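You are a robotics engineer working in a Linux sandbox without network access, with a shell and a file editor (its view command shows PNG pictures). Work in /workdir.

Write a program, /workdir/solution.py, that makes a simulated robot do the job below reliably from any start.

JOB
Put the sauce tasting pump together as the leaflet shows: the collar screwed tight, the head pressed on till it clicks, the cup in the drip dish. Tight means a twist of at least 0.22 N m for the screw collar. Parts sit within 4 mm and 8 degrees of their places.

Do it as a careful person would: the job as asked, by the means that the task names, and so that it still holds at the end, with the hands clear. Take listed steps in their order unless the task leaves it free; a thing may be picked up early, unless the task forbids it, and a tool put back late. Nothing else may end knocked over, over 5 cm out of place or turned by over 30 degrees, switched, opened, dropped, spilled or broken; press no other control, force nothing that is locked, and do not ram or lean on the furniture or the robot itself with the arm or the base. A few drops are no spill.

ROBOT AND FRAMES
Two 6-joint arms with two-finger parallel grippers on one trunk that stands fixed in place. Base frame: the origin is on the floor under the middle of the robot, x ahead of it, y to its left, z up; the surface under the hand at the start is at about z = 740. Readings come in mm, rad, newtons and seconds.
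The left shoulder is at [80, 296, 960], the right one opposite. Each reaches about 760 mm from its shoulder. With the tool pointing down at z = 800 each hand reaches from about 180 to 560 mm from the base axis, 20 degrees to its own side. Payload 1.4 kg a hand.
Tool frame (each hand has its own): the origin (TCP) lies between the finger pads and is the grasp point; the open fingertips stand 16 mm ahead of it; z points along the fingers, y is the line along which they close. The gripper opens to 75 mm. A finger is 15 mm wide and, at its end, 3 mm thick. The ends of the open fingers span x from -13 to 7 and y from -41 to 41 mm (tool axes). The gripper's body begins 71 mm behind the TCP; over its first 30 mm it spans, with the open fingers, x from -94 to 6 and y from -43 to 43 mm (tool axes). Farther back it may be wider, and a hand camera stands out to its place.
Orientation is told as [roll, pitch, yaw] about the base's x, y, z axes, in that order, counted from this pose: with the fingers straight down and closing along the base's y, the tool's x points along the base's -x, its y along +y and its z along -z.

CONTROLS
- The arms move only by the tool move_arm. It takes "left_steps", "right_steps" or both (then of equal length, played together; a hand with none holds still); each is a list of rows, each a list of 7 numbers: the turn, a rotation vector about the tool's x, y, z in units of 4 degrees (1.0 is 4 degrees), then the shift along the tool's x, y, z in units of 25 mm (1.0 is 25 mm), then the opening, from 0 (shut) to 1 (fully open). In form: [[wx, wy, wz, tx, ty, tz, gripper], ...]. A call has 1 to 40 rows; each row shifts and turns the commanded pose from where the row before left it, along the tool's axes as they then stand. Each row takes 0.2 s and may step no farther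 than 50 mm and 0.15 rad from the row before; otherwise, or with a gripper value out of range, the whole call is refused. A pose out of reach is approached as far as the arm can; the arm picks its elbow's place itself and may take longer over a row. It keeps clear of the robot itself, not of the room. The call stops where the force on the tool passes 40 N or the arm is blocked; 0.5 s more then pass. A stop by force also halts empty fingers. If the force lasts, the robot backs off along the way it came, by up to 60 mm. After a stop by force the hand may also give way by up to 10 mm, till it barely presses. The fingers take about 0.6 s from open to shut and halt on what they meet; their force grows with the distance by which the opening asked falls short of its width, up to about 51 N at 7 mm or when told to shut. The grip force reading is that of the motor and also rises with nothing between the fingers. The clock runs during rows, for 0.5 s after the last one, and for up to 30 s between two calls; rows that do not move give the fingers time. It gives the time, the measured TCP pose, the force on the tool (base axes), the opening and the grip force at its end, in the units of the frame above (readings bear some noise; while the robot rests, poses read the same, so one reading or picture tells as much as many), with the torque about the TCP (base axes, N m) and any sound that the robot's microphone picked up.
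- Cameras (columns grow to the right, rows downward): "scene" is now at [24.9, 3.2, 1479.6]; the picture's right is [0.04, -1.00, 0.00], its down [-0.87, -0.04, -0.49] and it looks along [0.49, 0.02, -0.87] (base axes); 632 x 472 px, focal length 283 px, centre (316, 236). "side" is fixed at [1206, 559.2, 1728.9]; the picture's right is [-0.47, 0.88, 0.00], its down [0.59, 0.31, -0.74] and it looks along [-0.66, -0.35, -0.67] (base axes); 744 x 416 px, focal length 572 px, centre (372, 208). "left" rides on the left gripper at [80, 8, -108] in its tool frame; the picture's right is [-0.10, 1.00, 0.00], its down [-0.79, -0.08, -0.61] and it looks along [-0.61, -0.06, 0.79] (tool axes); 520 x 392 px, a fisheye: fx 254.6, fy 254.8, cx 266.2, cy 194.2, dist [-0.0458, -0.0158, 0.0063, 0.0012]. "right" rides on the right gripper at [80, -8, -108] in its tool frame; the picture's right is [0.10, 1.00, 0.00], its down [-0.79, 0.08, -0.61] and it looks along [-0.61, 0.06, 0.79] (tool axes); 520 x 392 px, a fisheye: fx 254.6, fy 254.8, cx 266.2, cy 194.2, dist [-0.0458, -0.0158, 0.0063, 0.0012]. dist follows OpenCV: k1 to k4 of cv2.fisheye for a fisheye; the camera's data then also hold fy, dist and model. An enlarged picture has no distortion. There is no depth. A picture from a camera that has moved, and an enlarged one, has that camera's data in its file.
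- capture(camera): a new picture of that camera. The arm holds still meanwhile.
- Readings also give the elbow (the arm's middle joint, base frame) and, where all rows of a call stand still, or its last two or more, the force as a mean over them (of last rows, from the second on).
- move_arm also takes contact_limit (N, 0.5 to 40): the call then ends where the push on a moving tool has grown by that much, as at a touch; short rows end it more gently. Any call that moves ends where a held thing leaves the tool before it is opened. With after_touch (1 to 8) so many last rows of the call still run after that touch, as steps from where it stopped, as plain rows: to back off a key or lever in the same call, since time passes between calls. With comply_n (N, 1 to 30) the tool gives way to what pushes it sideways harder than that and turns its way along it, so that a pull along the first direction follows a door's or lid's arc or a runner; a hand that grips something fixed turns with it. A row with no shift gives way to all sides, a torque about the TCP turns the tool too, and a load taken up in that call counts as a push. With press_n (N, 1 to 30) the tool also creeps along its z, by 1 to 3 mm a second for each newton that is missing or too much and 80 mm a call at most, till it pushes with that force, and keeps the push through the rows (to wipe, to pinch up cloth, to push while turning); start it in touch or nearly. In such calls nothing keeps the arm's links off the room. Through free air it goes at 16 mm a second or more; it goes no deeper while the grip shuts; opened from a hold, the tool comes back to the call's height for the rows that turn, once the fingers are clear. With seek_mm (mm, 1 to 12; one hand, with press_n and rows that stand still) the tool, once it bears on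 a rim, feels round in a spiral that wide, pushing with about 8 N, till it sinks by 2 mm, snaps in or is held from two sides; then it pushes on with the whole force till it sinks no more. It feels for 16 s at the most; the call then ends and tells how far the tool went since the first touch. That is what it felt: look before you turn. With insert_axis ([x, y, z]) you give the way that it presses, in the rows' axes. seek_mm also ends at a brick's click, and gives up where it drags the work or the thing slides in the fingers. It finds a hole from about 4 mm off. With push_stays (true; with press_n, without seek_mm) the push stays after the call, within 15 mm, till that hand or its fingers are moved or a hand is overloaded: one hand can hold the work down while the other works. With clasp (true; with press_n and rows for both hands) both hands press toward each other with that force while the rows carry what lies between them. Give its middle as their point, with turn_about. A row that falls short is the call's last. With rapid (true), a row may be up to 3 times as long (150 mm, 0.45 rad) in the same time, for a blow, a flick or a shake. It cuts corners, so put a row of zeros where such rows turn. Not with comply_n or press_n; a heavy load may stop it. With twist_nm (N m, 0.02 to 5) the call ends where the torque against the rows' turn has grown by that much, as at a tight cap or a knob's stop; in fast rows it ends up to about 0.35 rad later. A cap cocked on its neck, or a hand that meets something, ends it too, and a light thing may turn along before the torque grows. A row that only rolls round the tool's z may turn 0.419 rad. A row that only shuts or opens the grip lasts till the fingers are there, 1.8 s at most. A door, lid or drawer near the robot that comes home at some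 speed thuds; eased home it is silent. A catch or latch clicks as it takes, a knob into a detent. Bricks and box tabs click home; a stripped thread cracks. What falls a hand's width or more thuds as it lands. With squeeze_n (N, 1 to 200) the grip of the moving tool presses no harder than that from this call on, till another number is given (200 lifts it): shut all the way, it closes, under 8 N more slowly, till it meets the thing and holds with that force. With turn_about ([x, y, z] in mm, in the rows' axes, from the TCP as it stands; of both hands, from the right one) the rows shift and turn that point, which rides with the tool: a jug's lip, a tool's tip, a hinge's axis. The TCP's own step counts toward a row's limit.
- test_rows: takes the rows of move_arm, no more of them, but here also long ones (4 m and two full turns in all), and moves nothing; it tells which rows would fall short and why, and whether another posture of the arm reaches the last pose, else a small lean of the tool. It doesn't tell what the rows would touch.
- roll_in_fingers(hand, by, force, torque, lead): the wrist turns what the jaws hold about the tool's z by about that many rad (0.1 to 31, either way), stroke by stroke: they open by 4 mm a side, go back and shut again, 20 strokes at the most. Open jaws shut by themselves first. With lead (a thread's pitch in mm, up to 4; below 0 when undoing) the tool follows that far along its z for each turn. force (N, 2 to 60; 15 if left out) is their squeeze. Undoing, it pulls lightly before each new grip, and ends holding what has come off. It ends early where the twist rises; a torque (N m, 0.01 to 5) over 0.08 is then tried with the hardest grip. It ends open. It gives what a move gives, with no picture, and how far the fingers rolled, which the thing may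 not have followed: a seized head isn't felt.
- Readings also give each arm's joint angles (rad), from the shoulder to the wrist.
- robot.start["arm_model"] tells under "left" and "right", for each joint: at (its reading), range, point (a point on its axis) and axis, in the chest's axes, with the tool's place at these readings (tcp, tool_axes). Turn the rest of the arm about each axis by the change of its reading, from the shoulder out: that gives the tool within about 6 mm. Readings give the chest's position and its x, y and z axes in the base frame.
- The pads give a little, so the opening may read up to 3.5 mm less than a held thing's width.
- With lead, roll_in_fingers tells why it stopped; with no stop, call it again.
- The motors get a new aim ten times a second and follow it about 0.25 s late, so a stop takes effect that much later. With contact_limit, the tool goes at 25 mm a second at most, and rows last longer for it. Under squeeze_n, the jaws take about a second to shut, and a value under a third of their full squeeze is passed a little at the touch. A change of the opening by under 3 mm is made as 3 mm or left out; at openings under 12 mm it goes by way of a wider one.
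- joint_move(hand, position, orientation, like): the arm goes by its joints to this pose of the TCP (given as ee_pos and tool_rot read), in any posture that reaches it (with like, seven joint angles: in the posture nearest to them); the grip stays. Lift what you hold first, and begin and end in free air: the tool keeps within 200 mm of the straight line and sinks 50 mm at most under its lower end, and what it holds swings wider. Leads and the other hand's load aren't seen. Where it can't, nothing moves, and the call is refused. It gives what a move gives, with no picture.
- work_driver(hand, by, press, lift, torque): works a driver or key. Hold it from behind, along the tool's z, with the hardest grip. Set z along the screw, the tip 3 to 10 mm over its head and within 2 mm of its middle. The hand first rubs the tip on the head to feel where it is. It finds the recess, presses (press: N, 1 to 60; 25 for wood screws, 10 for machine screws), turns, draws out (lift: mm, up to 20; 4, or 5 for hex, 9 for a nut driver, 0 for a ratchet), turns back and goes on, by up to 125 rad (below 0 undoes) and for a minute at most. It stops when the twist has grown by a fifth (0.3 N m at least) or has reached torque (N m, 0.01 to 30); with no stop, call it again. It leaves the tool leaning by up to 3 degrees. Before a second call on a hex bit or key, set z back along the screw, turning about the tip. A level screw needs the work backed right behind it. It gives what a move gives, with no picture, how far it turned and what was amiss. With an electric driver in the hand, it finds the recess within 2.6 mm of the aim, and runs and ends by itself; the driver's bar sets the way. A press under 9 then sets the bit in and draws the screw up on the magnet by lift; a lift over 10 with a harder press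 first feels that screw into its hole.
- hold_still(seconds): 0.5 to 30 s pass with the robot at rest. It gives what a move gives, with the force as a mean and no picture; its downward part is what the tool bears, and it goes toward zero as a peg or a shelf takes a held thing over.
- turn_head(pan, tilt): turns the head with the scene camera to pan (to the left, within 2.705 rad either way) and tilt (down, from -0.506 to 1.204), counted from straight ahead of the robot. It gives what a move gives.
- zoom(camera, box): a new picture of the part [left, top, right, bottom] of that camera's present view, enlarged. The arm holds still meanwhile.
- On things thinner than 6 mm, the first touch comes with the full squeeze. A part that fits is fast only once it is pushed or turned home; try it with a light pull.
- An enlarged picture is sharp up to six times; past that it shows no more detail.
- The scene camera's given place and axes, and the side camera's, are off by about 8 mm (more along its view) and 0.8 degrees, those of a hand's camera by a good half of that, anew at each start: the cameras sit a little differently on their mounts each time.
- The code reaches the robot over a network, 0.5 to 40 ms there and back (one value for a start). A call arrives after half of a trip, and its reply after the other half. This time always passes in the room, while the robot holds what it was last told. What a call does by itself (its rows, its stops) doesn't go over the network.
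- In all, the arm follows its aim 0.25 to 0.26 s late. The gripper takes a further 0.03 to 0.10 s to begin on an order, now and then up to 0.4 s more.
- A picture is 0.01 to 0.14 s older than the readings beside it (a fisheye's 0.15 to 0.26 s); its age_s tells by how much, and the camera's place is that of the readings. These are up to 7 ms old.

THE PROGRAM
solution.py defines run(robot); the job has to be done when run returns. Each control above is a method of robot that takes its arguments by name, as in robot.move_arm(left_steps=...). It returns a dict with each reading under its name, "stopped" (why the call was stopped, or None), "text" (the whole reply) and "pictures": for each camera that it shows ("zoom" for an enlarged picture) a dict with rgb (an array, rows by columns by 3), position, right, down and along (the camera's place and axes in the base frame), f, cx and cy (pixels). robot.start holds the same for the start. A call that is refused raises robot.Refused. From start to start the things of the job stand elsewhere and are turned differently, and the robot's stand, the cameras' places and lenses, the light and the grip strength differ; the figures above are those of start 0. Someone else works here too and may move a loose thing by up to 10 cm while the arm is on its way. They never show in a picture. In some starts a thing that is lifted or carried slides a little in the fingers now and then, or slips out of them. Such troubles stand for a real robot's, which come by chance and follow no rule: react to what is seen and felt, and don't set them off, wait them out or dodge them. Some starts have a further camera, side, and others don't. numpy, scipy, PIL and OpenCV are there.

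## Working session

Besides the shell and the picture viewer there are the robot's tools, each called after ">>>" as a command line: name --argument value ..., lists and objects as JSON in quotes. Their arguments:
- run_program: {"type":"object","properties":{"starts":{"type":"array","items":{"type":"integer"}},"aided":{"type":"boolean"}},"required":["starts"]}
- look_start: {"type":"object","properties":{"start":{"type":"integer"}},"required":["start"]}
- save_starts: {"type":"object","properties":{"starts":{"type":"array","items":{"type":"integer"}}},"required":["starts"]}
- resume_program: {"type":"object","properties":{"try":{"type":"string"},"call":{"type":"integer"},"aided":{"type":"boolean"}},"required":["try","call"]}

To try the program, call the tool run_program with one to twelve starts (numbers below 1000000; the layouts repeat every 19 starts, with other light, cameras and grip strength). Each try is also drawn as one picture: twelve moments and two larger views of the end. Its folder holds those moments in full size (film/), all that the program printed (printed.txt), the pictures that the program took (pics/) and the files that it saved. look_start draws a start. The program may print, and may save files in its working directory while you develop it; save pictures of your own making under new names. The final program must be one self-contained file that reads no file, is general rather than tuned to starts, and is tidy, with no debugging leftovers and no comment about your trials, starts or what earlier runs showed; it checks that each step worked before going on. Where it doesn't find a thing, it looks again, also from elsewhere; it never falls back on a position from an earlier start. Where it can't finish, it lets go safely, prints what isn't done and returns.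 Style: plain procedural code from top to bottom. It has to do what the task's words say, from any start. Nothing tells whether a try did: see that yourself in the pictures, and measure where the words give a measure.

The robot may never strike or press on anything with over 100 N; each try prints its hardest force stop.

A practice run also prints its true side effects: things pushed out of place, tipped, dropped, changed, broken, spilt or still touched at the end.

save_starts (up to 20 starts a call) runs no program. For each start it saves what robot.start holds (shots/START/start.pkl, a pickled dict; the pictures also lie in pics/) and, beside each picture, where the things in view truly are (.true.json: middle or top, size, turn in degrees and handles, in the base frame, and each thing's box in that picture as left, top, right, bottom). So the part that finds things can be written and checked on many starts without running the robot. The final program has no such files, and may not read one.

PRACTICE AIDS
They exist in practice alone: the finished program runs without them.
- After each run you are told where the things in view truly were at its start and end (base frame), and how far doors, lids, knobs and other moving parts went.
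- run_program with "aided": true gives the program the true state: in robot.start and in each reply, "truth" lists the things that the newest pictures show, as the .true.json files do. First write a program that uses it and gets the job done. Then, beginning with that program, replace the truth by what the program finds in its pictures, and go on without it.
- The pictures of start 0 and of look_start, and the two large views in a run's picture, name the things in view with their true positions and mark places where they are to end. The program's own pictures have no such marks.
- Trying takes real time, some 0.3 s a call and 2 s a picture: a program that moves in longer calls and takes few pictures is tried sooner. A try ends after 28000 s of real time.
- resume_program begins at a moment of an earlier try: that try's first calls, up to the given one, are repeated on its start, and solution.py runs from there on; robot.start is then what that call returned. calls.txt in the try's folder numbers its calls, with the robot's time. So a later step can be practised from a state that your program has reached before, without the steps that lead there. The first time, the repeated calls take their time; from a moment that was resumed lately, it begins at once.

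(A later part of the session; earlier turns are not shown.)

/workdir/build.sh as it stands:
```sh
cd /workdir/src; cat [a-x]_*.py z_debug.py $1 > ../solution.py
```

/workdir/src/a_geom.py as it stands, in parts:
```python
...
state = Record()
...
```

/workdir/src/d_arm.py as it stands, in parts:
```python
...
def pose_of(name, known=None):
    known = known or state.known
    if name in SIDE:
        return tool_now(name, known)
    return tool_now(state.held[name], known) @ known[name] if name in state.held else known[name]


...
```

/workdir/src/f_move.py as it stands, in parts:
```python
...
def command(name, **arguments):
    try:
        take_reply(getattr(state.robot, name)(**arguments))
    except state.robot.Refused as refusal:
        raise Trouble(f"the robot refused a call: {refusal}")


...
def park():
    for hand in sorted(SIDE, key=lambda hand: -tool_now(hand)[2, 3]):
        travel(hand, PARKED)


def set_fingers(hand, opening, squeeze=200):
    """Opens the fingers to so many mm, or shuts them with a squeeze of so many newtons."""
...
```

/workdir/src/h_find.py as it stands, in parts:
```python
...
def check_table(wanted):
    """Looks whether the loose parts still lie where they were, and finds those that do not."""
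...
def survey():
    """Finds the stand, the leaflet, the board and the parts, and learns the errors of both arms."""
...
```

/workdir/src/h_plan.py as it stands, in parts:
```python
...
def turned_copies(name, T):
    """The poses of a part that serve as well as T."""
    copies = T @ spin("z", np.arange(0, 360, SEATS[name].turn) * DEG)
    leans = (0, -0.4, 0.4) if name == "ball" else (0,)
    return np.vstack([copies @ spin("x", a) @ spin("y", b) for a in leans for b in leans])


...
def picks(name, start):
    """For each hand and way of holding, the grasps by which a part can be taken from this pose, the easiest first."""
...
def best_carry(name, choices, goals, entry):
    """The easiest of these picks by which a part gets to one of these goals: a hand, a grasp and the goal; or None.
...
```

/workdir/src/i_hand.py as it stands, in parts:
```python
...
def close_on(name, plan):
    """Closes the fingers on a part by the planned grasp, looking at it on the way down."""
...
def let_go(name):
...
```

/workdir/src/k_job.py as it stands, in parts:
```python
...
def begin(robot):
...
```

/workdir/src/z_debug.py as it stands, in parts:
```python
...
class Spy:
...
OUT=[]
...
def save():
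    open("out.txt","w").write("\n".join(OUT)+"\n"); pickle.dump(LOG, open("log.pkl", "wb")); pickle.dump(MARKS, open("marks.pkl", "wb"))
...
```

```bash
cd /workdir; for p in 64:256 65:335 66:373 67:570; do s=${p%:*}; c=${p#*:}; echo "--- $p"; grep -n "!! $c " -B9 -A3 runs/036_start$s/out.txt | cut -c1-250; done; grep -n "def set_fingers" -A8 runs/036_start64/solution.py | head -30; grep -n "def loosen_grip" -A4 runs/036_start64/solution.py;  grep -n "def let_go" -A12 runs/036_start64/solution.py
```

```text
--- 64:256
89-      #60 s collar q0.90 sh1.00 s0 d[-0.  0. -0.][ 0. -0. -0.]
90-      #60 s head q0.86 sh1.00 s0 d[0.1 0.  0. ][-0.2 -0.3  0.4]
91-      #60 s dish q0.83 sh1.00 s0 d[-0.1 -0.1 -0. ][0.  0.1 0.2]
92-      #60 s cup q0.65 sh1.00 s0 d[-0.  -0.1  0. ][0.7 1.2 0.1]
93-      #62 r cup q0.39 sh1.00 s0 d[ 0.4 -0.   0.1][-1.   0.1  0.9]
94-      #63 r cup q0.47 sh1.00 s1 d[ 0.4 -0.1  0.1][-0.1 -1.1  0.4]
95-      #64 r cup q0.49 sh1.00 s0 d[ 0.3 -0.1  0.2][0.1 0.7 0.1]
96-    take: missing -1.05 lag [-0.82  1.51 -2.79]
97-      #65 r cup q0.49 sh1.00 s0 d[0.1 0.  1.1][-0.4  0.5 -0.4]
98:   !! 256 move_arm stopped in row 3 (right hand): the held thing left the tool; the commanded pose is now the measured one ['heard: crack']
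99-W 47.0/0.0 38.0/1.8
100-    width 38.0 force 1.8
101-    grasp off [-0.29 -0.12 -0.95  0.44  0.34 -0.82]
--- 65:335
120-      #71 s cup q0.70 sh1.00 s1 d[-0.1 -0.3  0.2][3.9 0.6 0.6]
121-      #72 r jar q0.64 sh1.00 s1 d[0.1 0.2 0.2][-0.6  2.2 -0.5]
122-      #72 r dish q0.67 sh0.89 s1 d[-0.3  0.  -0.2][-2.2  0.7  0.5]
123-      #73 r cup q0.55 sh1.00 s1 d[-0.2  0.2 -0.7][-2.5  1.5 -0.1]
124-      #74 r cup q0.49 sh1.00 s0 d[ 0.1 -0.1 -0.1][ 0.6  0.4 -0.1]
125-      #75 r cup q0.59 sh1.00 s0 d[-0.1 -0.3  0.8][0.5 0.2 0.1]
126-    take: missing -0.98 lag [-0.34  0.58 -0.02]
127-      #76 r cup q0.78 sh1.00 s3 d[0.6 0.5 0.6][ 0.5  0.2 -0.3]
128-   !! 333 move_arm stopped in row 3 (right hand): the held thing left the tool; the commanded pose is now the measured one []
129:   !! 335 move_arm stopped in row 2 (right hand): the held thing left the tool; the commanded pose is now the measured one ['heard: crack']
130-W 48.2/0.1 43.5/0.5 38.8/1.5
131-    width 38.8 force 1.5
132-    grasp off [-0.91  0.75 -0.34  0.19  1.59 -1.23]
--- 66:373
145-      #82 s dish q0.78 sh1.00 s0 d[-0.2 -0.3 -0.1][-0.2  0.   0.3]
146-      #82 s cup q0.69 sh1.00 s1 d[ 0.1 -0.2 -0. ][1.5 2.1 0.7]
147-      #83 r jar q0.75 sh1.00 s2 d[ 0.6  0.3 -0.3][-0.5  2.8  0. ]
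148-      #83 r dish q0.80 sh1.00 s1 d[ 0.3  0.3 -0.1][0.4 1.2 0.7]
149-      #84 r cup q0.50 sh1.00 s1 d[0.8 0.  0.1][ 0.6 -1.4  0.3]
150-      #85 r cup q0.54 sh1.00 s1 d[-0.1 -0.4 -0.8][ 0.7 -1.3  1. ]
151-      #86 r cup q0.54 sh1.00 s1 d[-0.1 -0.2 -0. ][-0.2  0.8  0.6]
152-    take: missing -0.48 lag [ 0.3  -1.58 -1.45]
153-      #87 r cup q0.50 sh1.00 s1 d[-0.1  0.  -0.4][-0.3  0.6  0.2]
154:   !! 373 move_arm stopped in row 3 (right hand): the held thing left the tool; the commanded pose is now the measured one ['heard: crack']
155-W 48.3/0.1 44.3/0.1 40.9/0.0
156-    width 40.9 force 0.0
157-    grasp off [ 0.07 -0.25 -0.04 -1.15  0.66 -0.22]
--- 67:570
191-      #114 s head q0.86 sh1.00 s0 d[-0.  -0.1 -0. ][-0.1 -0.   0.2]
192-      #114 s dish q0.81 sh1.00 s0 d[0.1 0.1 0.1][-0.1  0.1  0. ]
193-      #114 s cup q0.73 sh1.00 s1 d[ 0.  -0.1  0.1][0.9 1.9 0.4]
194-      #115 r collar q0.40 sh0.46 s1 d[0.1 0.  0.2][-0.2  2.  -0.1]
195-      #116 r cup q0.64 sh1.00 s1 d[0.2 0.3 0. ][-1.3  2.   1.8]
196-      #117 r cup q0.55 sh1.00 s1 d[-0.1 -0.2 -0. ][ 0.7 -1.4  0.7]
197-      #118 r cup q0.50 sh1.00 s1 d[-0.  -0.   0.1][-0.2  0.9 -0.3]
198-    take: missing -0.07 lag [ 0.22  1.   -2.16]
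199-      #119 r cup q0.48 sh1.00 s0 d[-0.  -0.1  0. ][-0.   0.9 -0.3]
200:   !! 570 move_arm None ['heard: crack']
201-W 47.7/0.1 44.7/0.7 39.2/0.1
202-    width 39.2 force 0.1
203-    grasp off [-0.03 -0.23 -0.25  0.67  0.55 -2.13]
917:def set_fingers(hand, opening, squeeze=200):
918-    """Opens the fingers to so many mm, or shuts them with a squeeze of so many newtons."""
919-    state.grip[hand], state.squeezing[hand] = min(opening / 75, 1.0), squeeze < 200
920-    with suppress(Trouble):
921-        return play(hand, [state.aim[hand]] * 3, squeeze_n=squeeze)
922-    play(hand, [state.aim[hand]] * 3, squeeze_n=squeeze)
923-
924-
925-# ---------------------------------------------------------------- looking
--
2015:def set_fingers(hand, opening, squeeze=200):
2016-    if squeeze!=6.01: return real_set(hand,opening,squeeze)
2017-    W=[]
2018-    for o,s in MODE[0]:
2019-        real_set(hand,o,s); W.append(f"{state.width[hand]}/{state.reply[hand+'_grip_force']}")
2020-    out("W",*W); MODE.append(" ".join(W))
2021-def run(robot):
2022-    robot=Spy(robot); begin(robot); survey(); name="cup"
2023-    GRIPS["cup"]=[grip(44,(32,35),(-2,7),6.01,stop=33)]
1520:def loosen_grip(hand):
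1521-    set_fingers(hand, max(state.width[hand] + RELEASE, state.hold.width + RELEASE - 1, 14))
1522-
1523-
1524-def let_go(name):
1524:def let_go(name):
1525-    hand, T = state.held[name], pose_of(name)
1526-    relax(hand)
1527-    loosen_grip(hand)
1528-    forget(name)
1529-    assume(name, T, spread(2, 2, 2, 2, T[:3, :3] @ MIDDLES[name]))
1530-    withdraw(hand, 50)
1531-
1532-
1533-def easiest_goal(name, goals, entry):
1534-    """The one of these poses to which the hand can bring its part most easily as it holds it now."""
1535-    hand = state.held[name]
1536-    costs = seating_costs(name, hand, state.hold, goals @ inv(state.known[name]), entry, obstacles())
```

```bash
cd /workdir; cat > src/y_cup.py <<'E'
def run(robot):
    robot=Spy(robot); begin(robot); survey(); name="cup"
    check_table(name); start=pose_of(name)
    plan=best_carry(name,picks(name,start),turned_copies(name,start),15)
    close_on(name,plan); hand=plan.hand
    modes={"F38":(38,4),"F36.5":(36.5,4),"S3":(0,3),"S4":(0,4)}
    for label,(o,s) in modes.items():
        W=[]; t0=state.reply["t"]
        for k in range(22):
            set_fingers(hand,60); n0=len(OUT)
            set_fingers(hand,o,s); a=state.width[hand]
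            command("hold_still",seconds=1.0)
            W.append(f"{state.width[hand]:.1f}/{state.reply[hand+'_grip_force']:.0f}"+("*" if abs(a-state.width[hand])>0.3 else "")+("CRACK" if any("crack" in x for x in OUT[n0:]) else "")+("!" if len(OUT)>n0 else ""))
        print(label,round((state.reply["t"]-t0)/22,1)," ".join(W))
    let_go(name); park(); save()
E
sh build.sh y_cup.py
```

```text
(no output)
```

>>> run_program --starts '[133,131,138]'

```text
start 133: the program ran to its end; ended at 620 s after 381 calls; force stops 0; side effects: pump cup broken; picture: runs/042_start133/film.png
truly, at the start (base frame, mm): square pump jar middle [346.0, -279.0, 792.0], turned 164.0 degrees; pump barrel middle [432.0, 206.0, 761.0], turned 148.0 degrees; valve ball middle [296.0, 395.0, 746.0], turned 151.0 degrees; pump spring middle [536.0, 251.0, 758.0], turned 106.0 degrees; pump piston middle [346.0, 345.0, 781.0], turned -146.0 degrees; drip dish middle [320.0, 47.0, 748.0], turned 77.0 degrees; tasting cup middle [528.0, -211.0, 758.0], turned -43.0 degrees; screw collar middle [654.0, -68.0, 754.0], turned -55.0 degrees; pump head middle [322.0, 196.0, 762.0], turned -109.0 degrees; drying board middle [420.0, 295.0, 767.0], turned -90.0 degrees; pump stand middle [458.0, 50.0, 760.0], turned -90.0 degrees; pump leaflet middle [668.0, 262.0, 873.0], turned -91.0 degrees
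truly, at the end (base frame, mm): square pump jar middle [346.0, -279.0, 792.0], turned 164.0 degrees; pump barrel middle [432.0, 206.0, 761.0], turned 148.0 degrees; valve ball middle [296.0, 395.0, 746.0], turned 151.0 degrees; pump spring middle [536.0, 251.0, 758.0], turned 106.0 degrees; pump piston middle [346.0, 345.0, 781.0], turned -146.0 degrees; drip dish middle [320.0, 47.0, 748.0], turned 77.0 degrees; tasting cup middle [537.0, -216.0, 758.0], turned -59.0 degrees; screw collar middle [654.0, -68.0, 754.0], turned -55.0 degrees; pump head middle [322.0, 196.0, 762.0], turned -109.0 degrees; drying board middle [420.0, 295.0, 767.0], turned -90.0 degrees; pump leaflet middle [668.0, 262.0, 873.0], turned -91.0 degrees
F38 5.1 40.3/3 39.6/4* 38.9/5 38.5/5* 38.5/5* 39.2/4 38.9/5 38.9/5 38.9/5 38.5/5* 40.3/4 38.9/5 38.5/5* 38.9/4 38.5/5 38.9/5 38.5/5* 38.9/4 38.5/5* 39.2/3 39.2/4 38.9/4*
F36.5 5.1 38.9/4 38.5/5 38.9/5* 38.2/5 38.5/4 38.9/4* 38.9/4 38.5/4 38.5/4 38.2/5 38.5/4 39.2/4 39.2/4 38.5/5 39.2/3 39.2/4* 39.2/3* 38.9/4 38.2/4 39.2/4 38.9/3 38.2/4
S3 5.5 38.9/3 37.4/4 36.4/6 40.0/1 37.8/4 39.6/2 37.8/4 37.8/4 37.8/4 38.5/3 38.5/3 38.2/3 36.4/6* 34.9/7* 35.3/6 34.9/6 36.0/4 37.4/3 38.2/2 34.6/7 38.5/2 34.9/6
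S4 5.6 34.6/7 35.6/5* 36.0/4 36.0/5 36.4/4 36.4/4 36.4/4 36.4/4 35.6/5 34.6/7 35.6/5* 35.6/5 34.9/7 35.6/5 35.6/5 37.8/2 33.1/8*CRACK! 35.3/4 35.3/4 34.2/6 35.3/4 35.3/4

start 131: the program ran to its end; ended at 659 s after 386 calls; force stops 0; side effects: pump cup broken; picture: runs/042_start131/film.png
truly, at the start (base frame, mm): square pump jar middle [330.0, -150.0, 792.0], turned 25.0 degrees; pump barrel middle [277.0, 470.0, 753.0], turned -84.0 degrees; valve ball middle [495.0, 174.0, 746.0], turned 154.0 degrees; pump spring middle [255.0, 174.0, 758.0], turned -118.0 degrees; pump piston middle [263.0, 89.0, 773.0], turned -158.0 degrees; drip dish middle [249.0, -12.0, 748.0], turned 43.0 degrees; tasting cup middle [476.0, -274.0, 758.0], turned 71.0 degrees; screw collar middle [561.0, -195.0, 754.0], turned -118.0 degrees; pump head middle [394.0, 204.0, 762.0], turned 32.0 degrees; drying board middle [381.0, 310.0, 767.0], turned -88.0 degrees; pump stand middle [408.0, 50.0, 760.0], turned -90.0 degrees; pump leaflet middle [614.0, 290.0, 873.0], turned -90.0 degrees
truly, at the end (base frame, mm): square pump jar middle [330.0, -150.0, 792.0], turned 25.0 degrees; pump barrel middle [277.0, 470.0, 753.0], turned -84.0 degrees; valve ball middle [495.0, 174.0, 746.0], turned 154.0 degrees; pump spring middle [255.0, 174.0, 758.0], turned -118.0 degrees; pump piston middle [263.0, 89.0, 773.0], turned -158.0 degrees; drip dish middle [249.0, -12.0, 748.0], turned 43.0 degrees; tasting cup middle [485.0, -277.0, 758.0], turned 63.0 degrees; screw collar middle [561.0, -195.0, 754.0], turned -118.0 degrees; pump head middle [394.0, 204.0, 762.0], turned 32.0 degrees; drying board middle [381.0, 310.0, 767.0], turned -88.0 degrees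; pump leaflet middle [614.0, 290.0, 873.0], turned -90.0 degrees
F38 5.8 38.2/4! 38.4/5 39.3/4 38.7/4* 38.0/5! 38.0/4! 38.1/4! 38.1/4! 38.1/1CRACK! 38.4/1 38.0/2! 38.2/2 38.5/2* 36.3/2 38.5/2* 38.4/0* 38.4/1* 36.7/2 38.0/1! 38.1/0 36.7/2 38.0/1
F36.5 5.8 36.5/2! 36.1/2! 36.1/3! 36.8/0! 35.2/2 36.3/2 36.7/2! 35.0/2 35.4/2 35.6/2 35.0/2 35.4/2 35.6/1 35.0/2 35.4/2 35.6/1 35.0/2 36.3/1! 35.6/2 35.0/2 36.4/2! 35.8/1
S3 5.9 35.1/2 32.4/5 32.0/6 31.6/6* 32.8/4 32.8/5 31.6/7* 35.0/2 31.2/7* 34.1/12* 35.9/2 36.1/2 36.7/2 32.8/4 35.1/2 31.9/6 35.1/2 31.9/6 31.9/6* 31.7/8 32.9/5 34.6/2
S4 5.8 32.8/4 32.9/5 31.7/6 32.1/6 33.1/4 32.4/5 32.6/5 30.9/8* 32.2/5 32.5/4 32.0/6 33.1/4 33.1/4 32.5/5 32.6/4 31.5/7 32.8/5 31.6/7 31.5/7 32.6/5 32.9/5 31.9/6

start 138: the program ran to its end; ended at 647 s after 393 calls; force stops 0; side effects: pump cup broken; picture: runs/042_start138/film.png
truly, at the start (base frame, mm): square pump jar middle [504.0, -321.0, 792.0], turned -172.0 degrees; pump barrel middle [204.0, -10.0, 753.0], turned 5.0 degrees; valve ball middle [364.0, 215.0, 754.0], turned -62.0 degrees; pump spring middle [227.0, 211.0, 758.0], turned 143.0 degrees; pump piston middle [346.0, 344.0, 773.0], turned -109.0 degrees; drip dish middle [195.0, -384.0, 748.0], turned 134.0 degrees; tasting cup middle [467.0, -440.0, 758.0], turned 178.0 degrees; screw collar middle [268.0, -234.0, 754.0], turned 171.0 degrees; pump head middle [383.0, 92.0, 764.0], turned -67.0 degrees; pump stand middle [358.0, -100.0, 760.0], turned -90.0 degrees; drying board middle [356.0, 143.0, 767.0], turned -91.0 degrees; pump leaflet middle [567.0, 144.0, 873.0], turned -92.0 degrees
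truly, at the end (base frame, mm): square pump jar middle [504.0, -321.0, 792.0], turned -172.0 degrees; pump barrel middle [204.0, -10.0, 753.0], turned 5.0 degrees; valve ball middle [364.0, 215.0, 754.0], turned -62.0 degrees; pump spring middle [227.0, 211.0, 758.0], turned 143.0 degrees; pump piston middle [346.0, 344.0, 773.0], turned -109.0 degrees; drip dish middle [195.0, -384.0, 748.0], turned 134.0 degrees; tasting cup middle [476.0, -442.0, 758.0], turned 177.0 degrees; screw collar middle [268.0, -234.0, 754.0], turned 171.0 degrees; pump head middle [383.0, 92.0, 764.0], turned -67.0 degrees
F38 5.6 36.3/6! 36.3/6! 39.0/3 36.6/5! 38.7/3 38.4/4 38.1/1CRACK! 38.4/1 39.0/0 39.0/0 38.4/2 39.0/0 39.0/0 38.4/2 36.6/2 39.3/0 38.4/1 39.0/0 38.4/2 39.0/0 38.1/1 36.6/2
F36.5 5.7 35.4/3 36.6/2! 35.4/3 35.7/2 35.4/3 35.4/3 36.6/2! 35.4/3 36.0/2 35.7/3 35.4/3 36.0/2 35.7/3 35.4/3! 36.0/2 35.7/2 35.4/4 36.6/1! 36.3/2 35.7/3 35.4/2 36.0/1
S3 5.5 34.8/3 34.5/4 34.5/4 36.0/2 35.7/2 35.4/4 36.0/2 35.7/3 35.4/4 33.6/5 35.4/3 33.6/6 35.4/3 35.7/3 34.5/4 36.0/2 35.7/2 35.4/2 35.4/3 36.0/2 33.0/6 35.7/3
S4 5.6 35.4/3 33.0/6 33.0/7 35.7/2 33.3/6 34.8/3 32.1/8* 33.3/6 33.0/6 35.7/2 35.4/3 35.4/3 33.0/6 33.0/6 33.3/6 33.0/6 35.7/3 35.4/2 33.0/6 33.0/6 33.3/6 33.0/6
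```

```bash
cd /workdir; cat > src/y_cup2.py <<'E'
def run(robot):
    begin(robot)
    for s in (1,2,3,4,6):
        robot.move_arm(left_steps=[[0,0,0,0,0,0,1]]*2,squeeze_n=200)
        W=[]; t0=None
        r=robot.hold_still(seconds=0.5); t0=r["t"]
        r=robot.move_arm(left_steps=[[0,0,0,0,0,0.02,0]],squeeze_n=s)
        for k in range(9):
            W.append(f"{r['t']-t0:.1f}:{r['left_opening']:.1f}/{r['left_grip_force']:.0f}")
            r=robot.hold_still(seconds=0.5)
        print(s,*W)
    for a,b in ((60,38),(48,44),(44,40),(60,46)):
        W=[]
        for k in range(4):
            robot.move_arm(left_steps=[[0,0,0,0,0,0,a/75]]*2,squeeze_n=200)
            r=robot.hold_still(seconds=0.5); t0=r["t"]; W.append(f"| {r['left_opening']:.1f}")
            r=robot.move_arm(left_steps=[[0,0,0,0,0,0.02*(-1)**k,b/75]],squeeze_n=4)
            for k in range(3):
                W.append(f"{r['t']-t0:.1f}:{r['left_opening']:.1f}")
                r=robot.hold_still(seconds=0.5)
        print(a,b,*W)
E
sh build.sh y_cup2.py
```

```text
(no output)
```

>>> run_program --starts '[133,131]'

```text
start 133: the program ran to its end; ended at 188 s after 156 calls; force stops 0; side effects: none; picture: runs/043_start133/film.png
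truly, at the start (base frame, mm): square pump jar middle [346.0, -279.0, 792.0], turned 164.0 degrees; pump barrel middle [432.0, 206.0, 761.0], turned 148.0 degrees; valve ball middle [296.0, 395.0, 746.0], turned 151.0 degrees; pump spring middle [536.0, 251.0, 758.0], turned 106.0 degrees; pump piston middle [346.0, 345.0, 781.0], turned -146.0 degrees; drip dish middle [320.0, 47.0, 748.0], turned 77.0 degrees; tasting cup middle [528.0, -211.0, 758.0], turned -43.0 degrees; screw collar middle [654.0, -68.0, 754.0], turned -55.0 degrees; pump head middle [322.0, 196.0, 762.0], turned -109.0 degrees; drying board middle [420.0, 295.0, 767.0], turned -90.0 degrees; pump stand middle [458.0, 50.0, 760.0], turned -90.0 degrees; pump leaflet middle [668.0, 262.0, 873.0], turned -91.0 degrees
truly, at the end (base frame, mm): square pump jar middle [346.0, -279.0, 792.0], turned 164.0 degrees; pump barrel middle [432.0, 206.0, 761.0], turned 148.0 degrees; valve ball middle [296.0, 395.0, 746.0], turned 151.0 degrees; pump spring middle [536.0, 251.0, 758.0], turned 106.0 degrees; pump piston middle [346.0, 345.0, 781.0], turned -146.0 degrees; drip dish middle [320.0, 47.0, 748.0], turned 77.0 degrees; tasting cup middle [528.0, -211.0, 758.0], turned -43.0 degrees; screw collar middle [654.0, -68.0, 754.0], turned -55.0 degrees; pump head middle [322.0, 196.0, 762.0], turned -109.0 degrees; drying board middle [420.0, 295.0, 767.0], turned -90.0 degrees; pump stand middle [458.0, 50.0, 760.0], turned -90.0 degrees; pump leaflet middle [668.0, 262.0, 873.0], turned -91.0 degrees
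1 5.3:0.0/10 6.3:0.0/10 7.4:0.0/10 8.4:0.0/10 9.4:0.0/10 10.4:0.0/10 11.5:0.0/10 12.5:0.0/10 13.5:0.0/10
2 5.3:0.0/0 6.3:0.0/0 7.4:0.0/0 8.4:0.0/0 9.4:0.0/0 10.4:0.0/0 11.5:0.0/0 12.5:0.0/0 13.5:0.0/0
3 5.3:0.0/15 6.4:0.0/15 7.4:0.0/15 8.4:0.0/15 9.4:0.0/16 10.4:0.0/15 11.5:0.0/15 12.5:0.0/15 13.5:0.0/15
4 5.3:0.0/21 6.4:0.0/21 7.4:0.0/21 8.4:0.0/21 9.4:0.0/20 10.5:0.0/21 11.5:0.0/21 12.5:0.0/21 13.5:0.0/21
6 5.2:0.0/0 6.2:0.0/0 7.2:0.0/0 8.2:0.0/0 9.2:0.0/0 10.3:0.0/0 11.3:0.0/0 12.3:0.0/0 13.3:0.0/0
60 38 | 60.5 2.0:38.5 3.0:38.5 4.0:38.5 | 60.5 1.9:38.5 2.9:38.5 4.0:38.5 | 60.5 1.9:38.5 2.9:38.5 3.9:38.5 | 60.5 2.2:36.4 3.2:36.4 4.2:36.4
48 44 | 48.2 0.7:42.5 1.7:42.5 2.8:42.5 | 48.2 0.8:44.3 1.8:44.3 2.8:44.3 | 48.2 0.9:44.3 2.0:44.3 3.0:44.3 | 48.2 0.9:44.3 1.9:44.3 2.9:44.3
44 40 | 44.3 0.8:40.3 1.8:40.3 2.8:40.3 | 44.3 0.9:40.3 2.0:40.3 3.0:40.3 | 44.3 0.7:40.3 1.7:40.3 2.7:40.3 | 44.3 1.0:40.3 2.0:40.3 3.0:40.3
60 46 | 60.5 1.5:44.3 2.6:44.3 3.6:44.3 | 60.5 1.7:44.3 2.7:44.3 3.7:44.3 | 60.5 1.6:44.3 2.6:44.3 3.6:44.3 | 60.5 1.5:44.3 2.5:44.3 3.6:44.3

start 131: the program ran to its end; ended at 190 s after 156 calls; force stops 0; side effects: none; picture: runs/043_start131/film.png
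truly, at the start (base frame, mm): square pump jar middle [330.0, -150.0, 792.0], turned 25.0 degrees; pump barrel middle [277.0, 470.0, 753.0], turned -84.0 degrees; valve ball middle [495.0, 174.0, 746.0], turned 154.0 degrees; pump spring middle [255.0, 174.0, 758.0], turned -118.0 degrees; pump piston middle [263.0, 89.0, 773.0], turned -158.0 degrees; drip dish middle [249.0, -12.0, 748.0], turned 43.0 degrees; tasting cup middle [476.0, -274.0, 758.0], turned 71.0 degrees; screw collar middle [561.0, -195.0, 754.0], turned -118.0 degrees; pump head middle [394.0, 204.0, 762.0], turned 32.0 degrees; drying board middle [381.0, 310.0, 767.0], turned -88.0 degrees; pump stand middle [408.0, 50.0, 760.0], turned -90.0 degrees; pump leaflet middle [614.0, 290.0, 873.0], turned -90.0 degrees
truly, at the end (base frame, mm): square pump jar middle [330.0, -150.0, 792.0], turned 25.0 degrees; pump barrel middle [277.0, 470.0, 753.0], turned -84.0 degrees; valve ball middle [495.0, 174.0, 746.0], turned 154.0 degrees; pump spring middle [255.0, 174.0, 758.0], turned -118.0 degrees; pump piston middle [263.0, 89.0, 773.0], turned -158.0 degrees; drip dish middle [249.0, -12.0, 748.0], turned 43.0 degrees; tasting cup middle [476.0, -274.0, 758.0], turned 71.0 degrees; screw collar middle [561.0, -195.0, 754.0], turned -118.0 degrees; pump head middle [394.0, 204.0, 762.0], turned 32.0 degrees; drying board middle [381.0, 310.0, 767.0], turned -88.0 degrees; pump stand middle [408.0, 50.0, 760.0], turned -90.0 degrees; pump leaflet middle [614.0, 290.0, 873.0], turned -90.0 degrees
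1 5.3:0.0/10 6.4:0.0/10 7.4:0.0/10 8.4:0.0/10 9.5:0.0/11 10.5:0.0/10 11.5:0.0/10 12.6:0.0/10 13.6:0.0/11
2 5.4:0.0/16 6.4:0.0/17 7.4:0.0/16 8.5:0.0/17 9.5:0.0/17 10.6:0.0/16 11.6:0.0/17 12.6:0.0/17 13.6:0.0/17
3 5.3:0.0/0 6.3:0.0/0 7.4:0.0/0 8.4:0.0/0 9.5:0.0/0 10.5:0.0/0 11.5:0.0/0 12.6:0.0/0 13.6:0.0/0
4 5.2:0.0/0 6.2:0.0/0 7.2:0.0/0 8.3:0.0/0 9.3:0.0/0 10.3:0.0/0 11.4:0.0/0 12.4:0.0/0 13.4:0.0/0
6 5.3:0.0/0 6.3:0.0/0 7.4:0.0/0 8.4:0.0/0 9.4:0.0/0 10.5:0.0/0 11.5:0.0/0 12.5:0.0/0 13.6:0.0/0
60 38 | 59.5 1.7:38.7 2.8:38.7 3.8:38.7 | 59.7 1.8:38.7 2.8:38.7 3.8:38.7 | 59.7 2.0:37.7 3.0:37.7 4.1:37.7 | 59.7 1.9:37.7 3.0:37.7 4.0:37.7
48 44 | 47.7 1.3:43.7 2.3:43.7 3.3:43.7 | 47.7 0.8:43.7 1.8:43.7 2.9:43.7 | 47.7 1.2:44.7 2.3:44.7 3.3:44.7 | 47.7 1.3:43.7 2.3:43.7 3.3:43.7
44 40 | 43.7 0.7:39.6 1.7:39.6 2.8:39.6 | 43.7 1.2:39.6 2.3:39.6 3.3:39.6 | 43.7 0.8:39.6 1.8:39.6 2.8:39.6 | 43.7 0.7:40.7 1.7:40.7 2.8:40.7
60 46 | 59.7 1.3:46.7 2.4:46.7 3.4:46.7 | 59.7 1.4:46.7 2.4:46.7 3.4:46.7 | 59.7 1.4:46.7 2.4:46.7 3.5:46.7 | 59.7 1.3:44.7 2.4:44.7 3.4:44.7
```

```bash
cd /workdir; for f in runs/*/solution.py; do grep -hE 'GRIPS\["cup"\]|^    "cup": \[grip|modes=' $f | sed "s|^|$(dirname $f | cut -d/ -f2 | cut -c1-3) |"; done | sort -u | cut -c1-260; for r in runs/03[2-5]_start*; do if grep -q 'modes=' $r/solution.py; then echo $r; head -12 $r/printed.txt | cut -c1-200; fi; done | head -90
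```

```text
014     "cup": [grip(44, (33, 35), (-2, 8), 4)],
015     "cup": [grip(44, (33, 35), (-2, 8), 4)],
016     "cup": [grip(44, (33, 35), (-2, 8), 4)],
017     "cup": [grip(44, (33, 35), (-2, 8), 4)],
018     "cup": [grip(44, (33, 35), (-2, 8), 4)],
019     "cup": [grip(44, (33, 35), (-2, 8), 4)],
020     "cup": [grip(44, (33, 35), (-2, 8), 4)],
021     "cup": [grip(44, (33, 35), (-2, 8), 4)],
022     "cup": [grip(44, (33, 35), (-2, 8), 4)],
023     "cup": [grip(44, (33, 35), (-2, 8), 4)],
024     "cup": [grip(44, (33, 35), (-2, 8), 4)],
025     "cup": [grip(44, (33, 35), (-2, 8), 4)],
026     "cup": [grip(44, (33, 35), (-2, 8), 4)],
027     "cup": [grip(44, (33, 35), (-2, 8), 4)],
028     "cup": [grip(44, (33, 35), (-2, 8), 4)],
029             GRIPS["cup"]=[g]; check_table(name); start=pose_of(name)
029     "cup": [grip(44, (33, 35), (-2, 8), 4)],
030     "cup": [grip(44, (32, 35), (-2, 7), 4, stop=37.5)],
031     "cup": [grip(44, (32, 35), (-2, 7), 4, stop=37.5)],
032     "cup": [grip(44, (32, 35), (-2, 7), 4, stop=37.5)],
033     "cup": [grip(44, (32, 35), (-2, 7), 6, stop=37.5)],
034     "cup": [grip(44, (32, 35), (-2, 7), 6, stop=37.5)],
034     GRIPS["cup"]=[grip(44,(32,35),(-2,7),6.01,stop=33)]
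034     modes={"A4":[(49,200),(0,4)],"A6":[(49,200),(0,6)],"S":[(49,200),(44,7),(40.5,7),(37.2,7)],"A5":[(0,5)]}
035         label,g=modes[m]; GRIPS["cup"]=[g]; want=(20,52)[(k//2+k)%2] if m!=2 else 52; n0=len(OUT)
035     "cup": [grip(44, (32, 35), (-2, 7), 6, stop=37.5)],
035     modes=[("wall",wall),("top3",top),("low3.5",low)]
036     "cup": [grip(44, (32, 35), (-2, 7), 6, stop=37.5)],
036     GRIPS["cup"]=[grip(44,(32,35),(-2,7),6.01,stop=33)]
036     modes={"P39":[(48,200),(43.5,200),(39,200)],"P40.5":[(48,200),(44.3,200),(40.5,200)],"P38":[(47,200),(38,200)]}
037     "cup": [grip(44, (32, 35), (-2, 7), 4, give=12)],
038     "cup": [grip(44, (32, 35), (-2, 7), 4, give=12)],
039     "cup": [grip(44, (32, 35), (-2, 7), 4, give=12)],
040     "cup": [grip(44, (32, 35), (-2, 7), 4, give=12), grip(37, (6, 10), (-1, 8), 4, give=12, cost=0.8)],
041     "cup": [grip(44, (32, 35), (-2, 7), 4, give=12), grip(37, (6, 10), (-1, 8), 4, give=12, cost=0.8)],
042     "cup": [grip(44, (32, 35), (-2, 7), 4, give=12), grip(37, (6, 10), (-1, 8), 4, give=12, cost=0.8)],
042     modes={"F38":(38,4),"F36.5":(36.5,4),"S3":(0,3),"S4":(0,4)}
043     "cup": [grip(44, (32, 35), (-2, 7), 4, give=12), grip(37, (6, 10), (-1, 8), 4, give=12, cost=0.8)],
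runs/034_start63
A4 right 20 ['49.0/0.2 36.7/5.4'] 36.9/6.0 36.7/5.0 True True slip 5.2 3.4
A6 left 56 ['48.6/0.0 34.6/0.1'] 34.6/8.0 34.4/5.8 True True slip 9.2 10.6
S right 20 ['48.8/0.0 44.8/0.2 40.3/10.8 36.5/5.3'] 36.5/5.8 36.5/5.2 True True slip 0.3 1.0
A5 right 54 ['36.4/5.4'] 36.5/6.3 36.5/6.0 True True slip 0.2 0.7
A4 56 ['49.3/0.1 38.0/4.9'] TROUBLE the left arm was stopped: stopped in row 23 (left hand): the held thing left the tool; the
   !! 378 move_arm stopped in row 23 (le ne ['heard: thud']
A6 20 [] TROUBLE the cup is not where it was
S 56 [] TROUBLE the cup is nowhere to be seen
A5 20 [] TROUBLE the cup is not where it was
runs/034_start64
A4 right 20 ['48.7/0.1 38.6/3.5'] 38.7/3.4 38.7/3.5 True True slip 0.4 0.2
A6 right 56 ['48.6/0.0 37.0/6.6'] 36.9/6.0 36.9/6.0 True True slip 0.4 0.1
S 20 ['49.0/0.1 44.9/0.0 39.0/3.8 39.0/3.8'] TROUBLE the right arm was stopped: stopped in row 14 (right hand): the held thing left the tool; t
   !! 261 move_arm stopped in row 3 (rig he measured one []
   !! 270 move_arm stopped in row 14 (ri ard: crack, thud']
runs/034_start65
A4 right 20 ['49.0/0.1 39.0/5.2'] 39.0/4.8 39.0/3.7 True True slip 0.9 0.3
A6 left 54 ['49.0/0.0 38.0/6.7'] 38.0/6.4 37.2/4.3 True True slip 4.3 3.0
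S right 20 ['48.8/0.1 43.0/0.8 40.8/0.0 37.0/2.3'] 37.0/2.9 37.0/2.6 True True slip 1.2 0.6
   !! 248 move_arm stopped in row 3 (rig he measured one []
A5 left 54 ['39.2/4.1'] 39.2/4.6 39.2/4.8 True True slip 0.3 0.3
A4 right 55 ['49.0/0.1 37.0/3.0'] 37.0/2.8 37.0/2.7 True True slip 0.2 0.3
A6 20 [] TROUBLE the cup is not where it was
S left 55 ['49.2/0.2 45.2/0.0 40.8/2.3 37.5/0.2'] 37.5/0.1 37.5/0.1 True False slip 0.0 0.0
S 56 ['49.2/0.2 45.2/0.0 40.8/2.3 37.5/0.2'] TROUBLE the cup slipped away
   !! 521 move_arm stopped in row 3 (lef he measured one []
A5 no plan
runs/034_start66
A4 right 20 ['48.7/0.0 37.2/5.8'] 37.2/5.6 37.2/6.1 True True slip 1.4 0.1
A6 right 54 ['49.1/0.1 37.2/5.7'] 37.2/6.5 37.0/4.9 True True slip 6.1 2.4
S right 20 ['48.9/0.1 44.9/0.2 38.9/3.2 37.8/4.1'] 37.8/3.9 37.8/3.4 True True slip 4.3 2.7
   !! 252 move_arm stopped in row 2 (rig he measured one []
A5 right 53 ['39.9/3.5'] 39.9/3.5 39.9/3.7 True True slip 0.6 0.4
A4 right 55 ['48.7/0.1 39.1/5.3'] 39.1/4.7 39.1/5.3 True True slip 0.3 0.2
A6 right 20 ['48.9/0.1 37.8/6.0'] 37.8/6.6 34.4/9.0 True True slip 3.3 2.0
S right 54 ['49.4/0.1 45.4/0.0 40.3/1.8 37.4/1.0'] 37.4/0.2 37.4/0.6 True True slip 1.3 0.3
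   !! 528 move_arm stopped in row 3 (rig he measured one []
   !! 530 move_arm stopped in row 3 (rig e ['heard: crack']
runs/035_start63
wall grasps 4757
wall right 20 6.1/6.2 6.1/6.4 5.2/12.3 True True slip 2.3 2.3 pic 45
wall 52 TROUBLE the left arm was stopped: stopped in row 7 (left hand): the held thing left the tool; the 
   !! 168 move_arm stopped in row 7 (lef ne ['heard: thud']
top3 left 42 38.9/4.0 38.9/4.1 38.9/4.6 True True slip 0.3 0.1 pic 76
low3.5 52 TROUBLE the cup is not where it was
top3 20 TROUBLE the cup is not where it was
low3.5 52 TROUBLE the cup is not where it was
wall no plan
wall no plan
runs/035_start64
wall grasps 4745
wall right 20 5.8/7.6 5.8/7.6 5.0/12.6 True True slip 2.2 4.4 pic 45
wall right 52 7.2/16.8 6.9/12.7 5.2/8.8 True True slip 14.7 7.2 pic 56
top3 right 52 39.0/2.8 39.0/2.7 36.0/6.5 True True slip 1.8 1.8 pic 67
low3.5 right 51 36.3/1.8 35.3/7.4 35.3/7.1 True True slip 2.8 0.9 pic 78
top3 right 20 36.9/5.9 36.7/5.1 36.9/5.7 True True slip 1.7 1.4 pic 89
low3.5 right 51 37.3/5.0 37.3/4.9 37.3/4.9 True True slip 0.7 0.3 pic 100
wall right 49 6.6/9.6 6.5/9.3 5.2/11.9 True True slip 10.1 7.6 pic 111
wall right 20 6.3/8.3 6.3/8.2 6.0/6.7 True True slip 3.0 2.6 pic 122
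runs/035_start65
wall grasps 4739
wall 20 TROUBLE the cup is not where it was
wall left 51 7.0/12.5 5.5/13.8 4.0/5.5 True True slip 19.1 12.7 pic 60
wall 52 TROUBLE the cup lies badly in the fingers
top3 right 54 38.2/3.5 38.5/3.3 38.2/3.1 True True slip 4.6 2.3 pic 72
low3.5 right 51 37.2/4.0 37.2/4.5 37.2/3.8 True True slip 0.5 0.8 pic 83
top3 right 20 39.0/3.2 39.0/3.4 39.0/3.5 True True slip 0.7 0.8 pic 94
low3.5 right 45 36.2/3.4 36.2/3.2 36.2/2.9 True True slip 1.6 1.6 pic 105
wall left 45 5.8/14.1 5.8/13.9 5.8/13.7 True True slip 0.6 0.5 pic 116
wall right 19 5.0/13.8 5.2/14.2 5.2/14.0 True True slip 0.7 0.3 pic 127
runs/035_start66
wall grasps 4760
top3 right 20 38.9/3.6 38.9/3.7 35.7/7.9 True True slip 0.7 2.8 pic 45
low3.5 right 52 39.7/3.8 39.7/4.5 39.7/4.0 True True slip 1.2 1.5 pic 56
top3 left 52 38.6/3.3 38.6/3.3 38.6/3.1 True True slip 1.0 3.6 pic 67
low3.5 right 51 38.9/8.2 38.2/5.2 31.3/8.1 True True slip 4.5 2.2 pic 78
   !! 301 move_arm None ['heard: crack'] e ['heard: crack']
```

```bash
cd /workdir; for r in runs/03[89]_start* runs/04[01]_start*; do if grep -q "misplaced cup" $r/out.txt; then echo $r; sed -n '/== 13/,$p' $r/out.txt | grep -hE "fit: off|misplaced cup|in seat|truth" | tail -8| cut -c1-150; fi; done
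```

```text
runs/038_start108
    truth {'piston': ([391.0, 0.0, 883.0], 0, -157.0), 'head': ([362.0, 0.0, 920.0], 1, -90.0)}
    misplaced cup [ 0.    0.    0.   -2.17  2.04  0.  ]
    misplaced cup [ 0.    0.    0.    0.75 -0.55  0.  ]
    truth {'dish': ([319.0, 0.0, 758.0], 0, 90.0), 'cup': ([319.0, 0.0, 772.0], 0, -127.0)}
runs/038_start92
    truth {'piston': ([540.0, 0.0, 883.0], 0, 5.0), 'head': ([511.0, 0.0, 920.0], 1, -90.0)}
    misplaced cup [ 0.    0.    0.   -3.54 -1.35  0.  ]
    misplaced cup [ 0.   0.   0.  -1.9  0.5  0. ]
    truth {'dish': ([469.0, 1.0, 758.0], 0, -90.0), 'cup': ([471.0, 0.0, 772.0], 0, 13.0)}
runs/038_start93
    truth {'piston': ([441.0, 49.0, 883.0], 0, 132.0), 'head': ([412.0, 49.0, 920.0], 1, -90.0)}
    misplaced cup [ 0.    0.    0.   -2.91  0.08  0.  ]
    misplaced cup [ 0.    0.    0.    1.87 -0.82  0.  ]
    truth {'dish': ([369.0, 51.0, 758.0], 0, -90.0), 'cup': ([366.0, 52.0, 772.0], 0, 117.0)}
runs/038_start94
    truth {'piston': ([439.0, 49.0, 883.0], 0, -67.0), 'head': ([410.0, 49.0, 920.0], 1, -90.0)}
    misplaced cup [ 0.    0.    0.   -2.04 -2.28  0.  ]
    misplaced cup [ 0.    0.    0.   -1.82  1.14  0.  ]
    truth {'dish': ([369.0, 49.0, 758.0], 0, -90.0), 'cup': ([371.0, 49.0, 772.0], 0, 100.0)}
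runs/038_start95
    truth {'piston': ([491.0, 49.0, 883.0], 0, -148.0), 'head': ([462.0, 49.0, 920.0], 1, -90.0)}
    misplaced cup [ 0.    0.    0.   -2.46 -1.28  0.  ]
    misplaced cup [ 0.    0.    0.    0.72 -0.    0.  ]
    truth {'dish': ([418.0, 50.0, 758.0], 0, 90.0), 'cup': ([418.0, 50.0, 772.0], 0, 26.0)}
runs/038_start97
    truth {'piston': ([390.0, 51.0, 883.0], 0, -148.0), 'head': ([362.0, 50.0, 920.0], 1, -90.0)}
    misplaced cup [ 0.    0.    0.   -1.52 -3.42  0.  ]
    misplaced cup [ 0.    0.    0.    0.39 -0.18  0.  ]
    truth {'dish': ([318.0, 51.0, 758.0], 0, 90.0), 'cup': ([318.0, 51.0, 772.0], 0, -103.0)}
runs/039_start116
    fit: off [ 0.17  0.61  0.26  3.19 -1.61  0.51]
    in seat [ -0.41   0.05 -44.68  -0.86  -2.74   0.04]
    truth {'dish': ([319.0, 50.0, 758.0], 0, 90.0), 'cup': ([321.0, 50.0, 772.0], 0, -141.0)}
    truth {'piston': ([389.0, 50.0, 884.0], 3, -162.0), 'head': ([359.0, 50.0, 919.0], 4, -90.0)}
    misplaced cup [ 0.    0.    0.   -3.16  0.72  0.  ]
    misplaced cup [ 0.    0.    0.   -2.74 -1.54  0.  ]
    misplaced cup [0.   0.   0.   0.53 1.12 0.  ]
    truth {'dish': ([319.0, 50.0, 758.0], 0, 90.0), 'cup': ([318.0, 49.0, 772.0], 0, -140.0)}
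runs/039_start117
    fit: off [-0.54  0.88  0.69  3.63 -1.68  0.47]
    in seat [  -0.69    0.09 -149.26   -0.85   -4.47    0.59]
    truth {'dish': ([319.0, 100.0, 758.0], 0, 90.0), 'cup': ([323.0, 98.0, 772.0], 0, 109.0)}
    truth {'piston': ([391.0, 99.0, 883.0], 0, 164.0), 'head': ([362.0, 99.0, 920.0], 1, -90.0)}
    misplaced cup [ 0.    0.    0.   -4.92  1.01  0.  ]
    misplaced cup [ 0.    0.    0.   -0.64 -3.2   0.  ]
    misplaced cup [ 0.    0.    0.   -1.65 -2.44  0.  ]
    truth {'dish': ([319.0, 100.0, 758.0], 0, 90.0), 'cup': ([320.0, 102.0, 772.0], 0, 113.0)}
runs/039_start118
    fit: off [-0.8   0.02 -0.07  1.35 -0.37  1.17]
    in seat [  0.     0.43 -30.02   0.22  -1.72   0.42]
    truth {'dish': ([419.0, -100.0, 758.0], 0, -90.0), 'cup': ([420.0, -100.0, 772.0], 0, 73.0)}
    truth {'piston': ([489.0, -99.0, 884.0], 1, -74.0), 'head': ([460.0, -98.0, 920.0], 2, -90.0)}
    misplaced cup [ 0.    0.    0.   -1.84 -0.14  0.  ]
    truth {'dish': ([419.0, -100.0, 758.0], 0, -90.0), 'cup': ([420.0, -100.0, 772.0], 0, 73.0)}
runs/039_start124
    fit: off [-0.53 -0.25  0.17  0.4  -1.08  1.68]
    in seat [ -0.11   0.   -44.78   1.58  -0.34   1.  ]
    truth {'dish': ([319.0, -51.0, 758.0], 0, 90.0), 'cup': ([319.0, -52.0, 772.0], 0, -95.0)}
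    truth {'piston': ([391.0, -50.0, 883.0], 0, -159.0), 'head': ([362.0, -50.0, 920.0], 1, -90.0)}
    misplaced cup [ 0.    0.    0.   -0.41  1.59  0.  ]
    truth {'dish': ([319.0, -51.0, 758.0], 0, 90.0), 'cup': ([319.0, -52.0, 772.0], 0, -95.0)}
runs/039_start127
    fit: off [-0.7  -0.89 -0.04  1.18 -0.63  0.2 ]
    in seat [ -0.48   0.61 -44.93   2.26   1.19  -0.15]
    truth {'dish': ([318.0, -1.0, 758.0], 0, 90.0), 'cup': ([319.0, -3.0, 772.0], 0, 89.0)}
    truth {'piston': ([390.0, -1.0, 883.0], 0, -169.0), 'head': ([362.0, -1.0, 920.0], 1, -90.0)}
    misplaced cup [ 0.    0.    0.   -0.11  2.65  0.  ]
    misplaced cup [ 0.    0.    0.   -2.9  -4.01  0.  ]
    misplaced cup [ 0.    0.    0.   -0.03 -2.65  0.  ]
    truth {'dish': ([318.0, -1.0, 758.0], 0, 90.0), 'cup': ([319.0, 1.0, 772.0], 0, 92.0)}
runs/039_start96
    fit: off [ 0.14 -0.53  0.12  0.62  1.08  1.81]
    in seat [ -0.57  -0.49 120.23  -0.93   1.15   0.48]
    truth {'dish': ([369.0, -100.0, 758.0], 0, 90.0), 'cup': ([369.0, -99.0, 772.0], 0, 88.0)}
    truth {'piston': ([440.0, -101.0, 884.0], 2, -120.0), 'head': ([409.0, -101.0, 919.0], 4, -89.0)}
    misplaced cup [ 0.    0.    0.   -1.69 -0.78  0.  ]
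    truth {'dish': ([369.0, -100.0, 758.0], 0, 90.0), 'cup': ([369.0, -99.0, 772.0], 0, 88.0)}
runs/040_start132
    in seat [ 0.41  0.25 -0.22 -3.21 -5.1   1.52]
    truth {'dish': ([368.0, 49.0, 758.0], 0, -90.0), 'cup': ([374.0, 46.0, 772.0], 0, -162.0)}
    misplaced cup [ 0.    0.    0.   -5.86  3.28  0.  ]
    misplaced cup [ 0.    0.    0.   -1.35  0.34  0.  ]
    truth {'dish': ([368.0, 49.0, 758.0], 0, -90.0), 'cup': ([369.0, 49.0, 772.0], 0, -161.0)}
runs/040_start136
    in seat [ 0.06  0.42 -0.17 -3.98  3.08  0.25]
    truth {'dish': ([318.0, 101.0, 758.0], 0, 90.0), 'cup': ([315.0, 97.0, 772.0], 0, 175.0)}
    misplaced cup [0.   0.   0.   2.44 3.83 0.  ]
    misplaced cup [ 0.    0.    0.    0.22 -0.14  0.  ]
    truth {'dish': ([319.0, 101.0, 758.0], 0, 90.0), 'cup': ([318.0, 100.0, 772.0], 0, 173.0)}
runs/041_start130
    fit: off [-1.47 -0.45  0.21  2.11  1.97  0.97]
    in seat [  0.86   1.3  164.98   2.95  -2.29   0.88]
    truth {'dish': ([469.0, 1.0, 758.0], 0, -90.0), 'cup': ([471.0, 3.0, 772.0], 0, -15.0)}
    misplaced cup [ 0.    0.    0.   -2.26 -3.06  0.  ]
    misplaced cup [ 0.    0.    0.    0.36 -0.94  0.  ]
    truth {'dish': ([469.0, 1.0, 758.0], 0, -90.0), 'cup': ([468.0, 2.0, 772.0], 0, -15.0)}
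runs/041_start131
    in seat [-0.09 -0.77  0.36  8.85  0.9   0.32]
    fit: off [-0.01  0.5  -0.48  0.82 -1.2   0.89]
    in seat [-0.33  0.28 74.48  2.2   2.72  0.29]
    truth {'dish': ([369.0, 50.0, 758.0], 0, 90.0), 'cup': ([371.0, 48.0, 772.0], 0, 150.0)}
    misplaced cup [ 0.    0.    0.   -3.07  2.48  0.  ]
    misplaced cup [ 0.    0.    0.   -0.11  1.08  0.  ]
    truth {'dish': ([369.0, 50.0, 758.0], 0, 90.0), 'cup': ([368.0, 50.0, 772.0], 0, 150.0)}
runs/041_start133
    fit: off [-1.31  0.88 -0.23  1.14  0.84  1.02]
    in seat [ -0.21  -0.45 -45.15  -1.38   0.89   1.03]
    truth {'dish': ([419.0, 50.0, 758.0], 0, 90.0), 'cup': ([421.0, 52.0, 772.0], 0, -50.0)}
    misplaced cup [ 0.    0.    0.   -1.7  -1.51  0.  ]
    truth {'dish': ([419.0, 50.0, 758.0], 0, 90.0), 'cup': ([421.0, 52.0, 772.0], 0, -50.0)}
runs/041_start135
    fit: off [-0.27 -0.58 -0.22  0.52 -1.21  0.31]
    in seat [ -0.57   0.37 -45.34  -0.99  -0.41   1.11]
    truth {'dish': ([318.0, 50.0, 758.0], 0, 90.0), 'cup': ([319.0, 48.0, 772.0], 0, -131.0)}
    misplaced cup [ 0.    0.    0.   -1.7   1.72  0.  ]
    misplaced cup [ 0.    0.    0.    0.07 -0.59  0.  ]
    truth {'dish': ([318.0, 50.0, 758.0], 0, 90.0), 'cup': ([318.0, 50.0, 772.0], 0, -133.0)}
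runs/041_start138
    in seat [  5.56  10.58   0.19  11.75   2.6  -20.48]
    fit: off [ 0.39 -0.48  0.16 -0.26 -0.9   0.87]
    in seat [ -0.15  -0.85 150.17  -0.08  -0.9    0.48]
    truth {'dish': ([319.0, -100.0, 758.0], 0, -90.0), 'cup': ([318.0, -101.0, 772.0], 0, -130.0)}
    misplaced cup [0.   0.   0.   0.49 0.62 0.  ]
    truth {'dish': ([319.0, -100.0, 758.0], 0, -90.0), 'cup': ([318.0, -101.0, 772.0], 0, -130.0)}
```

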